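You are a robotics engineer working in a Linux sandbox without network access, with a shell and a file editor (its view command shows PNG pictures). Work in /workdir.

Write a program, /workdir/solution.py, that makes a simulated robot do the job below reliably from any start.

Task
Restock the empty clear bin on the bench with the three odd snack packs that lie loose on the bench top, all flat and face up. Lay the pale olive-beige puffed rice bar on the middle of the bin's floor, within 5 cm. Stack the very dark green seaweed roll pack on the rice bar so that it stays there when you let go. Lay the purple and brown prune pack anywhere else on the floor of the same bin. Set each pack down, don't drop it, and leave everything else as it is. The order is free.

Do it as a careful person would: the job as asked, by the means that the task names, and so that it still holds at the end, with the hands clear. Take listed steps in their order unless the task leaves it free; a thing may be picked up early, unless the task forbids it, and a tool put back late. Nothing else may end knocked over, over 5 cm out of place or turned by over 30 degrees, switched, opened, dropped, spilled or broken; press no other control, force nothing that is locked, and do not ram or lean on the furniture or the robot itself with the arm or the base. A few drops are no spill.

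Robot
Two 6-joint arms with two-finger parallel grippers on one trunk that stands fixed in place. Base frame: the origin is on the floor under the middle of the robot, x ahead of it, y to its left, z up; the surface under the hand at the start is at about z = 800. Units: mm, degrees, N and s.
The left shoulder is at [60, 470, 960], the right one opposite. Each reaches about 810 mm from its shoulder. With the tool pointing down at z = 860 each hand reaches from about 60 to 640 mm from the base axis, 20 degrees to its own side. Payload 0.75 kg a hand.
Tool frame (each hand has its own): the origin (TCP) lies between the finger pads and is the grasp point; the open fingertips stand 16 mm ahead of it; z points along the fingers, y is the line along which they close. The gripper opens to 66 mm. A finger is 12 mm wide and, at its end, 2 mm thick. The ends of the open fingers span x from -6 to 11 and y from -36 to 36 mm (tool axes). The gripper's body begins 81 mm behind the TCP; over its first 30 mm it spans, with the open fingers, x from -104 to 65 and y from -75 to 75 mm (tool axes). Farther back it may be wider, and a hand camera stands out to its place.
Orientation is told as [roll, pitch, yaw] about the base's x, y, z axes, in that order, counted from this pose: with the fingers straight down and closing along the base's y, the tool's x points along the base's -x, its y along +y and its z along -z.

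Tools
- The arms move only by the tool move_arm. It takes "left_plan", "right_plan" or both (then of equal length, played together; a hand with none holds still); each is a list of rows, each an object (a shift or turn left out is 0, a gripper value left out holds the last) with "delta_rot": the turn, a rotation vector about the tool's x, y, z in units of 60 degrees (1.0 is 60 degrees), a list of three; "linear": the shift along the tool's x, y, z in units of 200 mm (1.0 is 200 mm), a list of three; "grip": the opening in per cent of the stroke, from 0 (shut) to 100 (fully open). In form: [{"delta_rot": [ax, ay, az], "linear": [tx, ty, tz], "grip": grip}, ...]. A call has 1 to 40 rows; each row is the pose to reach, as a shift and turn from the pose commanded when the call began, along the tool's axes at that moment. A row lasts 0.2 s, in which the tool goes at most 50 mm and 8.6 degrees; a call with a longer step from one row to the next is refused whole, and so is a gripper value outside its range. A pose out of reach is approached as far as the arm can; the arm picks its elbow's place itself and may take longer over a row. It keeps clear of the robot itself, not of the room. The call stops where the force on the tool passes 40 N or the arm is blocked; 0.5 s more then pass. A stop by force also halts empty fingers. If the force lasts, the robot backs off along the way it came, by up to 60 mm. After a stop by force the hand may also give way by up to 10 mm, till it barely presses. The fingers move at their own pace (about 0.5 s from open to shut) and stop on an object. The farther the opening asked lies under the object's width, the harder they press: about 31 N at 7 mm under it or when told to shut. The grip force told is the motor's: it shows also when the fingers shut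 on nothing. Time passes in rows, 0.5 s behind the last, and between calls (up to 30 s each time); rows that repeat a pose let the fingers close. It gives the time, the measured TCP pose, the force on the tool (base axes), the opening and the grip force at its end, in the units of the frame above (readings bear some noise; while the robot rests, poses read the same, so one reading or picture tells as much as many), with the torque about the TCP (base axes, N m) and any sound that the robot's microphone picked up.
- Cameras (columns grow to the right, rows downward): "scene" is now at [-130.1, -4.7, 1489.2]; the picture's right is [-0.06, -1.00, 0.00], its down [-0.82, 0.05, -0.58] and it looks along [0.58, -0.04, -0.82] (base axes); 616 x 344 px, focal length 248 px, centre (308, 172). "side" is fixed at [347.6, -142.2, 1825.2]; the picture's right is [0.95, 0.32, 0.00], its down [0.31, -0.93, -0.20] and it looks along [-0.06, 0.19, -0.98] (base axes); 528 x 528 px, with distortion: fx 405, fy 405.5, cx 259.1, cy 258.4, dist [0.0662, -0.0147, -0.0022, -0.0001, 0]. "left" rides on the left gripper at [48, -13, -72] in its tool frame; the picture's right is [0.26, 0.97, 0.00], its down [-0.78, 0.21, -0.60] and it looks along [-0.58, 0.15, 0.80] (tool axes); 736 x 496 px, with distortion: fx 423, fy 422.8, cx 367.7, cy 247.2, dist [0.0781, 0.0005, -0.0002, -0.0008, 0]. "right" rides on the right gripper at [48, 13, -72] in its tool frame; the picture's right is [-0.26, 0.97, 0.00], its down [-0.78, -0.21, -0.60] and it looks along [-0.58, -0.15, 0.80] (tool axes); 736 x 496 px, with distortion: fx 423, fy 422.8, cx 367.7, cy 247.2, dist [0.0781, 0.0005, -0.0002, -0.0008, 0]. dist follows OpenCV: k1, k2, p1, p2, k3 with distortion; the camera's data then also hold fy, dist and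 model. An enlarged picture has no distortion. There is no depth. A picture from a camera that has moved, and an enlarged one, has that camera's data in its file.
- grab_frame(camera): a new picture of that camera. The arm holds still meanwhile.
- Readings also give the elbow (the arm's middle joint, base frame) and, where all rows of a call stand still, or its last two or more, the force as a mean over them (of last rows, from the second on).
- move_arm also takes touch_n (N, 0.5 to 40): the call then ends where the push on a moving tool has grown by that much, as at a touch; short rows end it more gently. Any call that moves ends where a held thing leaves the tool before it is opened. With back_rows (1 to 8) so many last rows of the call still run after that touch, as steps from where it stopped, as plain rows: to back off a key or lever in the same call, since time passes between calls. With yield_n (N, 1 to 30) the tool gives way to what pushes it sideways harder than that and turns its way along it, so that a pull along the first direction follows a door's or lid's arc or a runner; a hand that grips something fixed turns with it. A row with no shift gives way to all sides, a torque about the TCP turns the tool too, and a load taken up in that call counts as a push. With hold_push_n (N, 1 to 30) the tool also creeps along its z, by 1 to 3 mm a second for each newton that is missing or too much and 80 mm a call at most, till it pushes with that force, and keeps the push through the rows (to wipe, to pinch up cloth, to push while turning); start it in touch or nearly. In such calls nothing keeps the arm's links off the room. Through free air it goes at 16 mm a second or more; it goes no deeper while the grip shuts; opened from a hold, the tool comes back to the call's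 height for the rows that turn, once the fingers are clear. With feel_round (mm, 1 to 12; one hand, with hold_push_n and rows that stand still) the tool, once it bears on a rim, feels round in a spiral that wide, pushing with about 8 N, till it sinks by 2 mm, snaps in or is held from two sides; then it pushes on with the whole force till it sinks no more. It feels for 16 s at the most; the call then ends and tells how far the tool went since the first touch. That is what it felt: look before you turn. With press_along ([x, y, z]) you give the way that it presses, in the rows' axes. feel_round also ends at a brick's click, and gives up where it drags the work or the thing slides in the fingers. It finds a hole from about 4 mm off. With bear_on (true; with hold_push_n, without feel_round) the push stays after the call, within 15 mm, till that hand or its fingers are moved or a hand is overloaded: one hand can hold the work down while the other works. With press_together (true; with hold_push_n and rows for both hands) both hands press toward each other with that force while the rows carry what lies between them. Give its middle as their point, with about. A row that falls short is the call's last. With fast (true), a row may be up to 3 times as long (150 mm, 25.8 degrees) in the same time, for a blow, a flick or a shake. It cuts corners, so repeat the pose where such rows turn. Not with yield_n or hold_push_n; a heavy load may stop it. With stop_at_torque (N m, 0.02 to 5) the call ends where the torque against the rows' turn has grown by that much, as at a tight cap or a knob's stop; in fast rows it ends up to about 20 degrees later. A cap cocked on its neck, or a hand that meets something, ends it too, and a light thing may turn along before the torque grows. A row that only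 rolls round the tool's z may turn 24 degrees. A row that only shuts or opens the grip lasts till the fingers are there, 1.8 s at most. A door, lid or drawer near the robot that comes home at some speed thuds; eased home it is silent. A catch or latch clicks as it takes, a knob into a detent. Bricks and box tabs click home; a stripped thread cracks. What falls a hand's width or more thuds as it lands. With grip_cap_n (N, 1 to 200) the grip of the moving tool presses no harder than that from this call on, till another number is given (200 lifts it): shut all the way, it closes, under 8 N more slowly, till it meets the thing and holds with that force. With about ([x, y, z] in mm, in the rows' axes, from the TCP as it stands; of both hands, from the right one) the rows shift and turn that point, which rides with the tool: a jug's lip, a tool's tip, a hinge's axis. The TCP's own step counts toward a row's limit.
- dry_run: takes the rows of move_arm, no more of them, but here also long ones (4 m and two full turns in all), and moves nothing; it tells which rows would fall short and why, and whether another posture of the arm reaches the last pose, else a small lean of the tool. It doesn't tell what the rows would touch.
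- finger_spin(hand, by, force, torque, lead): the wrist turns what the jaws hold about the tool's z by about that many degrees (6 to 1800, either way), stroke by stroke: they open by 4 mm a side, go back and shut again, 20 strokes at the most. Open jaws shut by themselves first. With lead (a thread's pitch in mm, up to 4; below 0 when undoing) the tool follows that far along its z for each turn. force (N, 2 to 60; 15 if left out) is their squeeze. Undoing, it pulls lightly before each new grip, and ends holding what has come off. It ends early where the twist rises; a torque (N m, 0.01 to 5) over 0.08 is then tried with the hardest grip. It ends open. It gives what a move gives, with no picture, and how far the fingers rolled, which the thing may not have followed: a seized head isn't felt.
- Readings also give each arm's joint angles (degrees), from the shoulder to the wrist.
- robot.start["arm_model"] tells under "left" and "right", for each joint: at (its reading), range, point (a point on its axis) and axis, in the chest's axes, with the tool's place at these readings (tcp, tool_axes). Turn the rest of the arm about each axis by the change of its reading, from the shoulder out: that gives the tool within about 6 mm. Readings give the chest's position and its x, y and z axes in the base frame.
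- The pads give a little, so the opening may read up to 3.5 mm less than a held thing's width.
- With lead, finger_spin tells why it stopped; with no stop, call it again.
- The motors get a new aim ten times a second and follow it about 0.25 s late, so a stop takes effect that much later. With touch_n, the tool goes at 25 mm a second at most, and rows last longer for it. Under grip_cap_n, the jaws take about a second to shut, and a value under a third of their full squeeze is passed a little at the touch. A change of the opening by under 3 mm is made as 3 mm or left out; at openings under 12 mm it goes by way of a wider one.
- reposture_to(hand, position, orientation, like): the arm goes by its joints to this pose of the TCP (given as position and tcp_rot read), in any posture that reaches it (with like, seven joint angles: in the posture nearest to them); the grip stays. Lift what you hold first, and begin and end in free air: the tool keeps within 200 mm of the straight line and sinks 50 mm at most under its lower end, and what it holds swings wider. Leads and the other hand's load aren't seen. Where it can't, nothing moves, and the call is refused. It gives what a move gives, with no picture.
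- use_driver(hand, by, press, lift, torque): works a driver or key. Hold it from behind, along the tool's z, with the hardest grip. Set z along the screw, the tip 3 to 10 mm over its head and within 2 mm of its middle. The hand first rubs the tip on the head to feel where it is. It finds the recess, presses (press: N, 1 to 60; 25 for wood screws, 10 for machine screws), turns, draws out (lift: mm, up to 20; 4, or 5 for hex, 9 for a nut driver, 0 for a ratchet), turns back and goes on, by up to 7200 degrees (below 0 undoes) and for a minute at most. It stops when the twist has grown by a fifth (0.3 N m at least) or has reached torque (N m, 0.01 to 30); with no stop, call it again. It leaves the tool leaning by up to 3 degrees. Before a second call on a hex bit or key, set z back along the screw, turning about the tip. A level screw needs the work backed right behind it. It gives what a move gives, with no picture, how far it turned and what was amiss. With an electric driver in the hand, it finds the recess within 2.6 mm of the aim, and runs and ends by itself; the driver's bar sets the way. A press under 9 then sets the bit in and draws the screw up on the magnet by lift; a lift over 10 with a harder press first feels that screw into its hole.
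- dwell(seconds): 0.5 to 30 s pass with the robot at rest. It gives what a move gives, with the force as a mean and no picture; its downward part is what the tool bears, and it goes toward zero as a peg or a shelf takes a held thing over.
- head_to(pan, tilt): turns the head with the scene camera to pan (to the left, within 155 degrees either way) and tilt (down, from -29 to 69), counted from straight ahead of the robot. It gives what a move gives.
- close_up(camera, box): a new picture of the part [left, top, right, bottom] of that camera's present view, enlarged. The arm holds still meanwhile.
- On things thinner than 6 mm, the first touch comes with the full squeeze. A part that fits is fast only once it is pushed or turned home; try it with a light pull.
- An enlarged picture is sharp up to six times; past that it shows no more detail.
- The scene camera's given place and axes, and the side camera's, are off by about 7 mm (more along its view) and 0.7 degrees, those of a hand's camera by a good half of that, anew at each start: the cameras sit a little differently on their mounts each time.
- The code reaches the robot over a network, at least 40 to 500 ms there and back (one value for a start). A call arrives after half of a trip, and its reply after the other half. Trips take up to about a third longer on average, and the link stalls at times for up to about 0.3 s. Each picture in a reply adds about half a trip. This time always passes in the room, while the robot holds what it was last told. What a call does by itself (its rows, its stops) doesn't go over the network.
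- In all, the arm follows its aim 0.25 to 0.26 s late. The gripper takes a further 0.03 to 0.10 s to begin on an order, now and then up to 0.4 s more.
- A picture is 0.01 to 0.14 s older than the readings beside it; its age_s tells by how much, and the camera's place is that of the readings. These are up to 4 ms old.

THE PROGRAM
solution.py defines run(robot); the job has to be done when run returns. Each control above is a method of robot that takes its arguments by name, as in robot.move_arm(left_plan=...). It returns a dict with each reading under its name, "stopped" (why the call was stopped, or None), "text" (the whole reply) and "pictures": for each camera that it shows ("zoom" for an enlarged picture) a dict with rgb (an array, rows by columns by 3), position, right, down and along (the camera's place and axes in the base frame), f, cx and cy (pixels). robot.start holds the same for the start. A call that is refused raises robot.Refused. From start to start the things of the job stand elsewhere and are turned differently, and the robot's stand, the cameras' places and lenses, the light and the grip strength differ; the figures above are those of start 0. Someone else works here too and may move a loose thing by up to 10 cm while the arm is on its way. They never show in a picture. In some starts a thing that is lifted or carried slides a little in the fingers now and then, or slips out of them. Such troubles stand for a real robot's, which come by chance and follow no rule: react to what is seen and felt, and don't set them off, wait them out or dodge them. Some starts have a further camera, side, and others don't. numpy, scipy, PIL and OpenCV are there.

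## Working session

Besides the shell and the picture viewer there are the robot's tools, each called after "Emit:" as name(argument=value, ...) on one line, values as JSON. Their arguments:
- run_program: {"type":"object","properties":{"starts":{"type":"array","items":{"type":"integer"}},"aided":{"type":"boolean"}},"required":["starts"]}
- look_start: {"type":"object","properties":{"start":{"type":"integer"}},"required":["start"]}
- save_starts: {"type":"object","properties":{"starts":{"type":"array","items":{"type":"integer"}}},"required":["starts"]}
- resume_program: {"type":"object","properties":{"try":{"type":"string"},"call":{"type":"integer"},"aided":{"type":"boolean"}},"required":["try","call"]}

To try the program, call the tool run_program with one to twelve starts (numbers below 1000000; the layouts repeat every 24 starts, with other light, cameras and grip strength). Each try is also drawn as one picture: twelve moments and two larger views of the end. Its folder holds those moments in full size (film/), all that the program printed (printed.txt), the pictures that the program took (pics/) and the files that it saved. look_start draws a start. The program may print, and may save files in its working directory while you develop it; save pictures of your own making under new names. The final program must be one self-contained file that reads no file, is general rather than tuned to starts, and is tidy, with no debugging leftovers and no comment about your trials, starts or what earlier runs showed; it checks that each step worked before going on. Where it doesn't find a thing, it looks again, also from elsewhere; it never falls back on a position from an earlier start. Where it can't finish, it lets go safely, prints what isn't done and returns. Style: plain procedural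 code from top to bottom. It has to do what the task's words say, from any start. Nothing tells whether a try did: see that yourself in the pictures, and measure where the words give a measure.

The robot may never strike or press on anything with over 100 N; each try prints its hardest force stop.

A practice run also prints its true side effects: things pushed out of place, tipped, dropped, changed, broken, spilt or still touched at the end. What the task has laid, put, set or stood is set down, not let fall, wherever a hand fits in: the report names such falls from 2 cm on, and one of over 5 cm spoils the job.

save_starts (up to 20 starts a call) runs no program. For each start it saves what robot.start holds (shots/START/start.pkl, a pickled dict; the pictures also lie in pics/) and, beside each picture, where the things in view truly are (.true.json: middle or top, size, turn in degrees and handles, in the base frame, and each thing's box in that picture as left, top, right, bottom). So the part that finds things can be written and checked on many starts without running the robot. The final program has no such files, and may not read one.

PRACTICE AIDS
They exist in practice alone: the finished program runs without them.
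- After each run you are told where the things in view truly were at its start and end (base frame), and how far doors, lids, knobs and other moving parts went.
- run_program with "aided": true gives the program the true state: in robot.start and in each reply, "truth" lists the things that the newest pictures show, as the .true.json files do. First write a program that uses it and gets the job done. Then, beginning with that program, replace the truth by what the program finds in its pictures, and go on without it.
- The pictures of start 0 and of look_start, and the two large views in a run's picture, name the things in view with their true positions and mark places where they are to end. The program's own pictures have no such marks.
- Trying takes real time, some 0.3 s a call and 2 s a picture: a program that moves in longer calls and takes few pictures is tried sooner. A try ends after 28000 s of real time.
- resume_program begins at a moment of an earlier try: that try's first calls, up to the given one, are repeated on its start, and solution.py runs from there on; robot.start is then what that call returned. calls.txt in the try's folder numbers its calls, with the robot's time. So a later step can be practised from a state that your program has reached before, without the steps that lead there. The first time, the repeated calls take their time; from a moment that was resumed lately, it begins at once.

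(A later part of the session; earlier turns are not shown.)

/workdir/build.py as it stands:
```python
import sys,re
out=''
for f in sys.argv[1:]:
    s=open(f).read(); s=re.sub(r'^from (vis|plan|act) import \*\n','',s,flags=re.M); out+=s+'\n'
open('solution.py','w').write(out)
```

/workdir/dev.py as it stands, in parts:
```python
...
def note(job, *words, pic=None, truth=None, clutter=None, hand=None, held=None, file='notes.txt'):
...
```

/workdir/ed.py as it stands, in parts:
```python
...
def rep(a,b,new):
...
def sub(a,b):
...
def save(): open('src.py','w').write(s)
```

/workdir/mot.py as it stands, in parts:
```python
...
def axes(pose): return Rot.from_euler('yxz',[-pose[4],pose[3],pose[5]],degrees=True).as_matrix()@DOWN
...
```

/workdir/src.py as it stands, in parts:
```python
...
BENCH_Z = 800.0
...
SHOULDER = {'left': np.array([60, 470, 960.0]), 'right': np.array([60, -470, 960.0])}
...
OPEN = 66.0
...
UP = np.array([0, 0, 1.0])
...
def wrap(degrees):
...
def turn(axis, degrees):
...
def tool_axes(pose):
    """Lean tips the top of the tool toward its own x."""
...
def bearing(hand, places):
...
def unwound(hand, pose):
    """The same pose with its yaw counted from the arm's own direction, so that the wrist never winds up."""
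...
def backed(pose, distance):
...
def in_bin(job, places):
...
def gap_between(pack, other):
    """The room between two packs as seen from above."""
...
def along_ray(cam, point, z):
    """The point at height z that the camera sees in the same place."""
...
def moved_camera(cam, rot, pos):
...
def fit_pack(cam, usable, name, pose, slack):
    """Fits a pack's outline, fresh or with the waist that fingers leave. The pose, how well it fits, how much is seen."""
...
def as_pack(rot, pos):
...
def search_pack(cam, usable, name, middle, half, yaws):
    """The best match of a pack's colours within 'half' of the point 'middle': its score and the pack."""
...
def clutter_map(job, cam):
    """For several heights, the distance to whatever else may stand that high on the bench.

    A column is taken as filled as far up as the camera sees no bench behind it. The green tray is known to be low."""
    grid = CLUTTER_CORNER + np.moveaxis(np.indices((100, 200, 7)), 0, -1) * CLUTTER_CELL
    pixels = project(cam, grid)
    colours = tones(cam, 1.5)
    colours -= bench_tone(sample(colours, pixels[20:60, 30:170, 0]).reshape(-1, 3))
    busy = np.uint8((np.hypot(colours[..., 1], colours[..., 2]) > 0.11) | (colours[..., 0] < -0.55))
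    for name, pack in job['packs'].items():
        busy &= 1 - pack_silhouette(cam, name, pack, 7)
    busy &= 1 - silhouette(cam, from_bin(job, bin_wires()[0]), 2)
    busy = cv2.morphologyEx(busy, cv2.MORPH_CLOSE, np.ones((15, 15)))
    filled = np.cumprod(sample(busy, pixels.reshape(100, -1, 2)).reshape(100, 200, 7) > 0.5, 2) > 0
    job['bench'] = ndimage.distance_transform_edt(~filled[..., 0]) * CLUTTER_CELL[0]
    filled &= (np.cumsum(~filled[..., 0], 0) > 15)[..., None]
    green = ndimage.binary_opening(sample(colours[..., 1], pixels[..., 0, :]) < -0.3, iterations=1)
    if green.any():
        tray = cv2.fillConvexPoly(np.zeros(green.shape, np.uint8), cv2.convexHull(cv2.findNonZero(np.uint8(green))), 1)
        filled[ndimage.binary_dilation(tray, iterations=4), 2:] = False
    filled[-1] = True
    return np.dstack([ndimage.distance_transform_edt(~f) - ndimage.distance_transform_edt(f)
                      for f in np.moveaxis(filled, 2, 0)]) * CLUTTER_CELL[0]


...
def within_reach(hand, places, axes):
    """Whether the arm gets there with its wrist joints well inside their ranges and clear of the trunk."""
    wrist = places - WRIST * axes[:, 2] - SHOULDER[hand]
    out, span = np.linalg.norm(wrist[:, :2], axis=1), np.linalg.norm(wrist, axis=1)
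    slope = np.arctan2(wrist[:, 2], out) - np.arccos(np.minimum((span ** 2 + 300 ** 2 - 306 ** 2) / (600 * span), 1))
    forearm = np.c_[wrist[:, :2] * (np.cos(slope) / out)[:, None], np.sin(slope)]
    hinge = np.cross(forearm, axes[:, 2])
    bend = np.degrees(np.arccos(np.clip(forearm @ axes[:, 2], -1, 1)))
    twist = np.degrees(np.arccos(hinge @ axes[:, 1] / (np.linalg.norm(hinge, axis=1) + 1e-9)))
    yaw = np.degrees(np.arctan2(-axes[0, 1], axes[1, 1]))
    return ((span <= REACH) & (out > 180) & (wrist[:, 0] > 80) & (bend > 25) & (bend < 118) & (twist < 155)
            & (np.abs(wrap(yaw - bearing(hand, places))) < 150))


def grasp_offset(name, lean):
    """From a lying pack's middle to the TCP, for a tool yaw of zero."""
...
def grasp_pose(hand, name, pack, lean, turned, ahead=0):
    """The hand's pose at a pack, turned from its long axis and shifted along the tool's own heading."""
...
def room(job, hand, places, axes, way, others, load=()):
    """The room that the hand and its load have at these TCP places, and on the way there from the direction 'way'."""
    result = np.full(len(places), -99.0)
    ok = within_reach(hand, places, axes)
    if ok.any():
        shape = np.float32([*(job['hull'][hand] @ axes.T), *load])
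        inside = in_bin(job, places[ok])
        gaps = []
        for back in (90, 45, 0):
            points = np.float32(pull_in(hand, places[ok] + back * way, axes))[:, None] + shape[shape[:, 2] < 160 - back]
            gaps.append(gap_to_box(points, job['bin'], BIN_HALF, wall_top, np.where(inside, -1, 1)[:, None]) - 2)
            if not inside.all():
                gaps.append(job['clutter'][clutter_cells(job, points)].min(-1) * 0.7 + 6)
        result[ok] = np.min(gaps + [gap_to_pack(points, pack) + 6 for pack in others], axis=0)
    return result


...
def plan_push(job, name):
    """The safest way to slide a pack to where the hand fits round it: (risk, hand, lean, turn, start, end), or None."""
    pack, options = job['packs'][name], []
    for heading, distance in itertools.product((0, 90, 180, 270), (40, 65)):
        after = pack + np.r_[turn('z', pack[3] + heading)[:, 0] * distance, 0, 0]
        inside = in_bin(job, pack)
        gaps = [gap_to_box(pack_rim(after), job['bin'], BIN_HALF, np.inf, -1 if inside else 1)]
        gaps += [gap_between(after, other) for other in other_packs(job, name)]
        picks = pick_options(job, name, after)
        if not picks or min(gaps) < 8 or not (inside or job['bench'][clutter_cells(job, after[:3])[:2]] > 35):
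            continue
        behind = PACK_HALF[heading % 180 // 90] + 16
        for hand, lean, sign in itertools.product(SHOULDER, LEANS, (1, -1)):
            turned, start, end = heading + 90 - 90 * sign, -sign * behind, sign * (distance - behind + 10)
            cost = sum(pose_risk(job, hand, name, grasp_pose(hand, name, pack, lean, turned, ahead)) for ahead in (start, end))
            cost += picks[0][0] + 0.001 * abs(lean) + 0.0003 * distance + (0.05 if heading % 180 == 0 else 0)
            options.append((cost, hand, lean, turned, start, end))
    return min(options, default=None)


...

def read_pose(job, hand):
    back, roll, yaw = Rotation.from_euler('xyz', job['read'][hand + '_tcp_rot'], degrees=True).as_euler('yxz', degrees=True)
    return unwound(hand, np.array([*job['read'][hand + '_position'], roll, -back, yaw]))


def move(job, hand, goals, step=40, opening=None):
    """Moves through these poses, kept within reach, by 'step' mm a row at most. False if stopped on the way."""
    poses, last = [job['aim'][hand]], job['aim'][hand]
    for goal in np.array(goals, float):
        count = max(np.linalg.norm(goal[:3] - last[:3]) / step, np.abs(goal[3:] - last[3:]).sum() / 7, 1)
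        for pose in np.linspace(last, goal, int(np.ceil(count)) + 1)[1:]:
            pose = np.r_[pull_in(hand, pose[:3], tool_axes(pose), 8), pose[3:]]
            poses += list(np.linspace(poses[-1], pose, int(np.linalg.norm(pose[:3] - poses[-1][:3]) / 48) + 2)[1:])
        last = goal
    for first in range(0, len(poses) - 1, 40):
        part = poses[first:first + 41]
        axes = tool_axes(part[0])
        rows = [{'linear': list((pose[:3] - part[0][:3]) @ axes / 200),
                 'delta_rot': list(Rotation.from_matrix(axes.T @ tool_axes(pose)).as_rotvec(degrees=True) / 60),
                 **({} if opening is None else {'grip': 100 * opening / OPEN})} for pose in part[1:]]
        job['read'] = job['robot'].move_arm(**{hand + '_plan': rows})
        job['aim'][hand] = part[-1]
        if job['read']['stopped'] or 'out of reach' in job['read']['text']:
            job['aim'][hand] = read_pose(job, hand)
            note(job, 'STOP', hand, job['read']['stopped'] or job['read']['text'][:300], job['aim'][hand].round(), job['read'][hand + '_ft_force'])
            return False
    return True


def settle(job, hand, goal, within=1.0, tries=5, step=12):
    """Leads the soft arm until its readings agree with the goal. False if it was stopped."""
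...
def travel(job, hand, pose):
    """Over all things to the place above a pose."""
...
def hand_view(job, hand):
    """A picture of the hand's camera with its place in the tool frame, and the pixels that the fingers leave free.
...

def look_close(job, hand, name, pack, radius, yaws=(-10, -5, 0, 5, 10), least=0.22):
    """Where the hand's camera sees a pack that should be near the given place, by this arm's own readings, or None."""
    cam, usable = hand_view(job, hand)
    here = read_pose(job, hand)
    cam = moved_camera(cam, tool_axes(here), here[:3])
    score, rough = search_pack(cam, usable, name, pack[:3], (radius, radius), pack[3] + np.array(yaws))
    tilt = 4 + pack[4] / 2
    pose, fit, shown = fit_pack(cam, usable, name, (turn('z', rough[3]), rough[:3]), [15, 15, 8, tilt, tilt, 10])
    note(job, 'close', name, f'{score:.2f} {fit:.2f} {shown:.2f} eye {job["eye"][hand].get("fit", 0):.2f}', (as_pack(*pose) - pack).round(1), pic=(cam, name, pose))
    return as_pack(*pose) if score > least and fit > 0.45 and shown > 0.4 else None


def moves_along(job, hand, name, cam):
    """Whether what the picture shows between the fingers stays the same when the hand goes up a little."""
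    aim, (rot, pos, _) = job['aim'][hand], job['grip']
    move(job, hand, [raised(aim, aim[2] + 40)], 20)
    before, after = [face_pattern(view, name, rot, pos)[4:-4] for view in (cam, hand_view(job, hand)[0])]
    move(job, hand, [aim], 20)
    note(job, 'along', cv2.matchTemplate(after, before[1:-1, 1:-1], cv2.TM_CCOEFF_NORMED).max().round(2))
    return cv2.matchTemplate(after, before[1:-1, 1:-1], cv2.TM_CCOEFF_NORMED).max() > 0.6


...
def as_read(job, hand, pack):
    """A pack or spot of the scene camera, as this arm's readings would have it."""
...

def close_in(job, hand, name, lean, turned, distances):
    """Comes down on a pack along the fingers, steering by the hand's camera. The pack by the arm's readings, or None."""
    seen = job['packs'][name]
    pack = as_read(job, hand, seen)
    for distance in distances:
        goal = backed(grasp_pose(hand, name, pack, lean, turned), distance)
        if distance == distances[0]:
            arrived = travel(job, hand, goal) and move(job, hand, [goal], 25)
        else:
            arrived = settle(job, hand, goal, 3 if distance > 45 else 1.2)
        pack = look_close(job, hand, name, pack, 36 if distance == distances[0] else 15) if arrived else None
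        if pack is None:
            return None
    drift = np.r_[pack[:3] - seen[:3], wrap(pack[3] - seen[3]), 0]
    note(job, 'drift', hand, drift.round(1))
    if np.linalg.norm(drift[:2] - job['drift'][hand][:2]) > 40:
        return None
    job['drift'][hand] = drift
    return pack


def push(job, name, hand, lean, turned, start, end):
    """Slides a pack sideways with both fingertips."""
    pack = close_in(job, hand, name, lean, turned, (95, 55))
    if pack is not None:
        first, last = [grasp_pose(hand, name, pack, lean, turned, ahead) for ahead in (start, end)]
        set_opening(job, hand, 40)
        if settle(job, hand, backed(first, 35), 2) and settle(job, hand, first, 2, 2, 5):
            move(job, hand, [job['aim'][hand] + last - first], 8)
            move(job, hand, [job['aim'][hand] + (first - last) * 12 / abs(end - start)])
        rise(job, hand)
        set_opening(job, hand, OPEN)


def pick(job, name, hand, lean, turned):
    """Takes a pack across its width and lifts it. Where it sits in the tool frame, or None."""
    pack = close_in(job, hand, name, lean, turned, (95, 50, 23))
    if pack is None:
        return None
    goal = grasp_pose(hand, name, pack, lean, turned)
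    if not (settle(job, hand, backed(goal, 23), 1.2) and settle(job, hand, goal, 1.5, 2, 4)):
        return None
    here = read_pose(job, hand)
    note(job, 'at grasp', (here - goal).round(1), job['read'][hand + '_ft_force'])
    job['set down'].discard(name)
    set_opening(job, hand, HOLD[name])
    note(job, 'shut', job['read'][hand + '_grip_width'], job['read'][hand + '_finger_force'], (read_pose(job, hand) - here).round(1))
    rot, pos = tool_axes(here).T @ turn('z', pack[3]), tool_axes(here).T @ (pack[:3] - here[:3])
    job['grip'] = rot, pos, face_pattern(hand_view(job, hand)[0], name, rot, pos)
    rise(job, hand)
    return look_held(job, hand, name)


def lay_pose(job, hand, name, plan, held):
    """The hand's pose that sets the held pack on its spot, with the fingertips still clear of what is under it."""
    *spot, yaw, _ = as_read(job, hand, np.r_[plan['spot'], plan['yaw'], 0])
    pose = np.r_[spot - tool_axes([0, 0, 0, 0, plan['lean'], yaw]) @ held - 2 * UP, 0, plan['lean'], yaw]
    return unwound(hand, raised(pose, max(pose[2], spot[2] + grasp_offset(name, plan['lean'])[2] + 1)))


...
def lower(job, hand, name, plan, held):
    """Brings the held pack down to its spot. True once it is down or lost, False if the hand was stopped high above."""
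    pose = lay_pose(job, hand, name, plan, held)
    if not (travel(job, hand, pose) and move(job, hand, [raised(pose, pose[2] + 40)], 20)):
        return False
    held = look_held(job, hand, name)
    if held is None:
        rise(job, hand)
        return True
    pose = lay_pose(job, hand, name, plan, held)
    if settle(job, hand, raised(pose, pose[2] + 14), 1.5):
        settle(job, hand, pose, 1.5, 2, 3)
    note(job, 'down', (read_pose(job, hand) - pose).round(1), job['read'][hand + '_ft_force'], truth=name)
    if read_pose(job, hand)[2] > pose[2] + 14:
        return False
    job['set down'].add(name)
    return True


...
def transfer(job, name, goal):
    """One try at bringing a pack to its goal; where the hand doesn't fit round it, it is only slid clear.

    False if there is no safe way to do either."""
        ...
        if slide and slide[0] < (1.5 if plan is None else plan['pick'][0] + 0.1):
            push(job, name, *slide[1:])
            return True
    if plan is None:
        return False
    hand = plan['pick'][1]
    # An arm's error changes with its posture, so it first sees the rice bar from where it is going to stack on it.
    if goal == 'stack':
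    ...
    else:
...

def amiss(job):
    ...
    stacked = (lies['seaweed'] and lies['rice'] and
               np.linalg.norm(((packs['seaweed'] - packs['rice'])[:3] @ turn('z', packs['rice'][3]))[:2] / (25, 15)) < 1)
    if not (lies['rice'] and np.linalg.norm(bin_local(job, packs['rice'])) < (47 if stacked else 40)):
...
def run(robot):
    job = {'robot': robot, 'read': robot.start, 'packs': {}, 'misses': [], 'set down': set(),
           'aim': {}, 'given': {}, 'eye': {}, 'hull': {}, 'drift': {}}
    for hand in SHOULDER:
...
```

```bash
cd /workdir; cp src.py src_v4.py; cat ed.py; cat > my/e1.py <<'E'
exec(open('ed.py').read())
# clutter margin
sub("""    filled[-1] = True
""", """    filled[ndimage.binary_dilation(filled[..., 2], iterations=3), :4] = True
    filled[-1] = True
""")
sub("""    A column is taken as filled as far up as the camera sees no bench behind it. The green tray is known to be low.\"\"\"""",
    """    A column is taken as filled as far up as the camera sees no bench behind it. The green tray is known to be low,
    and a heap may have clear walls round it.\"\"\"""")
sub(".min(-1) * 0.7 + 6)", ".min(-1) * 0.7 + 4)")
sub("""            & (np.abs(wrap(yaw - bearing(hand, places))) < 150))""",
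    """            & (np.abs(wrap(yaw - bearing(hand, places))) < 150) & (places[:, 0] > 207 + 33 * abs(axes[0, 1])))""")
# push misses
sub("""            options.append((cost, hand, lean, turned, start, end))""",
    """            cost += 0.15 * job['misses'].count((name, hand, turned))
            options.append((cost, hand, lean, turned, start, end))""")
sub("""            push(job, name, *slide[1:])
""", """            push(job, name, *slide[1:])
            job['misses'].append((name, slide[1], slide[3]))
""")
# slant
rep("def read_pose(job, hand):", "def move(", '''def slant(job, hand, place):
    """The turn from the direction in which the arm reads its tool to the one that it truly has, as far as it is known."""
    return Rotation.from_rotvec(turn('z', bearing(hand, place)) @ job['slant'][hand], degrees=True)


def read_pose(job, hand):
    place, angles = job['read'][hand + '_position'], job['read'][hand + '_tcp_rot']
    true = slant(job, hand, place) * Rotation.from_euler('xyz', angles, degrees=True)
    back, roll, yaw = true.as_euler('yxz', degrees=True)
    return unwound(hand, np.array([*place, roll, -back, yaw]))


''')
rep("        axes = tool_axes(part[0])\n", "        job['aim'][hand] = part[-1]", '''        axes = [slant(job, hand, pose).as_matrix().T @ tool_axes(pose) for pose in part]
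        rows = [{'linear': list((pose[:3] - part[0][:3]) @ axes[0] / 200),
                 'delta_rot': list(Rotation.from_matrix(axes[0].T @ turned).as_rotvec(degrees=True) / 60),
                 **({} if opening is None else {'grip': 100 * opening / OPEN})} for pose, turned in zip(part, axes)]
        try:
            job['read'] = job['robot'].move_arm(**{hand + '_plan': rows[1:]})
        except job['robot'].Refused as refusal:
            print(f'A move of the {hand} arm was refused: {refusal}')
            return False
''')
rep("def look_close(", "def moves_along(", '''def learn_slant(job, hand, face):
    """A pack on the bench lies level, so the direction in which its face seems to point tells the arm's error."""
    before = read_pose(job, hand)
    error = np.degrees(np.cross(face, UP)) @ turn('z', bearing(hand, before))
    job['slant'][hand] = np.clip(job['slant'][hand] + 0.5 * np.clip(error, -5, 5), -6, 6)
    job['aim'][hand] = job['aim'][hand] + wrap(read_pose(job, hand) - before)
    note(job, 'slant', hand, error.round(1), job['slant'][hand].round(1))


def look_close(job, hand, name, pack, radius, yaws=(-10, -5, 0, 5, 10), least=0.22):
    """Where the hand's camera sees a pack that should be near the given place, by this arm's own readings, or None."""
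    cam, usable = hand_view(job, hand)
    here, level = read_pose(job, hand), job['packs'].get(name, pack)[2]
    cam = moved_camera(cam, tool_axes(here), here[:3])
    score, rough = search_pack(cam, usable, name, pack[:3], (radius, radius), pack[3] + np.array(yaws))
    tilt = 4 + pack[4] / 2
    (rot, pos), fit, shown = fit_pack(cam, usable, name, (turn('z', rough[3]), rough[:3]), [15, 15, 8, tilt, tilt, 10])
    note(job, 'close', name, f'{score:.2f} {fit:.2f} {shown:.2f}', (as_pack(rot, pos) - pack).round(1), pic=(cam, name, (rot, pos)))
    if score < least or fit < 0.45 or shown < 0.4:
        return None
    if fit > 0.85 and shown > 0.68 and level < BENCH_Z + 15 and not in_bin(job, pack):
        learn_slant(job, hand, rot[:, 2])
    return as_pack(rot, along_ray(cam, pos, np.clip(pos[2], level - 4, level + 4)))


''')
sub("""    note(job, 'along', cv2.matchTemplate(after, before[1:-1, 1:-1], cv2.TM_CCOEFF_NORMED).max().round(2))
    return cv2.matchTemplate(after, before[1:-1, 1:-1], cv2.TM_CCOEFF_NORMED).max() > 0.6
""", """    same = cv2.matchTemplate(after, before[1:-1, 1:-1], cv2.TM_CCOEFF_NORMED).max()
    note(job, 'along', same.round(2), before.std().round(2), after.std().round(2))
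    return same > 0.6
""")
rep("def close_in(", "    drift = np.r_[pack[:3]", '''def close_in(job, hand, name, lean, turned, stops):
    """Comes down on a pack, steering by the hand's camera. The pack by the arm's readings, or None.

    Each stop lies so far back along the fingers and so far up; one that isn't back is reached from straight above."""
    seen = job['packs'][name]
    pack = as_read(job, hand, seen)
    for done, (back, up) in enumerate(stops):
        goal = backed(grasp_pose(hand, name, pack + [0, 0, up, 0, 0], lean, turned), back)
        if not (done and back) and not (travel(job, hand, goal) and move(job, hand, [goal], 25)):
            return None
        if done and not settle(job, hand, goal, 3 if back > 45 else 1.5):
            return None
        pack = look_close(job, hand, name, pack, 18 if done else 36)
        if pack is None:
            return None
''')
sub("close_in(job, hand, name, lean, turned, (95, 55))", "close_in(job, hand, name, lean, turned, ((95, 0), (55, 0)))")
sub("close_in(job, hand, name, lean, turned, (95, 50, 23))", "close_in(job, hand, name, lean, turned, ((95, 0), (50, 0), (23, 0)))")
sub("grasp_offset(name, plan['lean'])[2] + 1)))", "grasp_offset(name, plan['lean'])[2] + 4)))")
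rep("    hand = plan['pick'][1]\n    # An arm", "    if held is None:\n        job['misses']", '''    hand, rice = plan['pick'][1], job['packs'].get('rice')
    # An arm's error changes with its posture, so it first sees the rice bar from where it is going to stack on it.
    sighted = (goal == 'stack' and gap_between(job['packs'][name], rice) > 0
               and close_in(job, hand, 'rice', plan['lean'], plan['yaw'] - rice[3], ((80, 70), (0, 42))) is not None)
    drift = job['drift'][hand]
    held = pick(job, name, *plan['pick'][1:])
    if sighted:
        job['drift'][hand] = drift
''')
sub("/ (25, 15)) < 1)", "/ (32, 20)) < 1)")
sub("'hull': {}, 'drift': {}}", "'hull': {}, 'drift': {}, 'slant': dict.fromkeys(SHOULDER, np.zeros(3))}")
save()
E
python my/e1.py; python build.py src.py dev.py; python -c "import ast;ast.parse(open('solution.py').read())"; cat summ.py
```

```text
s=open('src.py').read()
def rep(a,b,new):
    global s
    i=s.index(a); j=s.index(b,i) if b else len(s)
    s=s[:i]+new+s[j:]
def sub(a,b):
    global s
    assert s.count(a)==1,(a,s.count(a))
    s=s.replace(a,b)
def save(): open('src.py','w').write(s)
import sys,re,glob
for d in sorted(glob.glob(f'runs/{sys.argv[1]}_start*'), key=lambda p:int(p.split('start')[1])):
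    try: L=open(d+'/notes.txt').read().splitlines()
    except: print(d,'no notes'); continue
    plans=[l for l in L if ' plan ' in l]
    held=sorted(l.split()[3]+l.split()[2][0] for l in L if l.split()[1]=='held')
    close=[(float(l.split()[3]),float(l.split()[4])) for l in L if l.split()[1]=='close']
    bins=[float(l.split()[2]) for l in L if l.split()[1]=='bin']
    slide=max([sum(float(v)**2 for v in re.search(r'\[(.*?)\]',l).group(1).split())**.5 for l in L if l.split()[1]=='held' and float(l.split()[3])>0.42]+[0])
    print(d[5:].replace('_start','.'), 't',L[-1].split()[0],'R',sum(' TODO' in l for l in L),' '.join(l.split()[2][0]+l.split()[5] for l in plans),
      'push',sum(l.split()[1]=='push' and 'None' not in l for l in L),'stop',sum(' STOP' in l for l in L),'bin',min(bins),'close',min(c[0] for c in close) if close else None,min(c[1] for c in close) if close else None,
      'held',*held[:2],'along',*[l.split()[2] for l in L if l.split()[1]=='along'],'slide',round(slide), open(d+'/printed.txt').read()[:8].replace('\n','|'))
```

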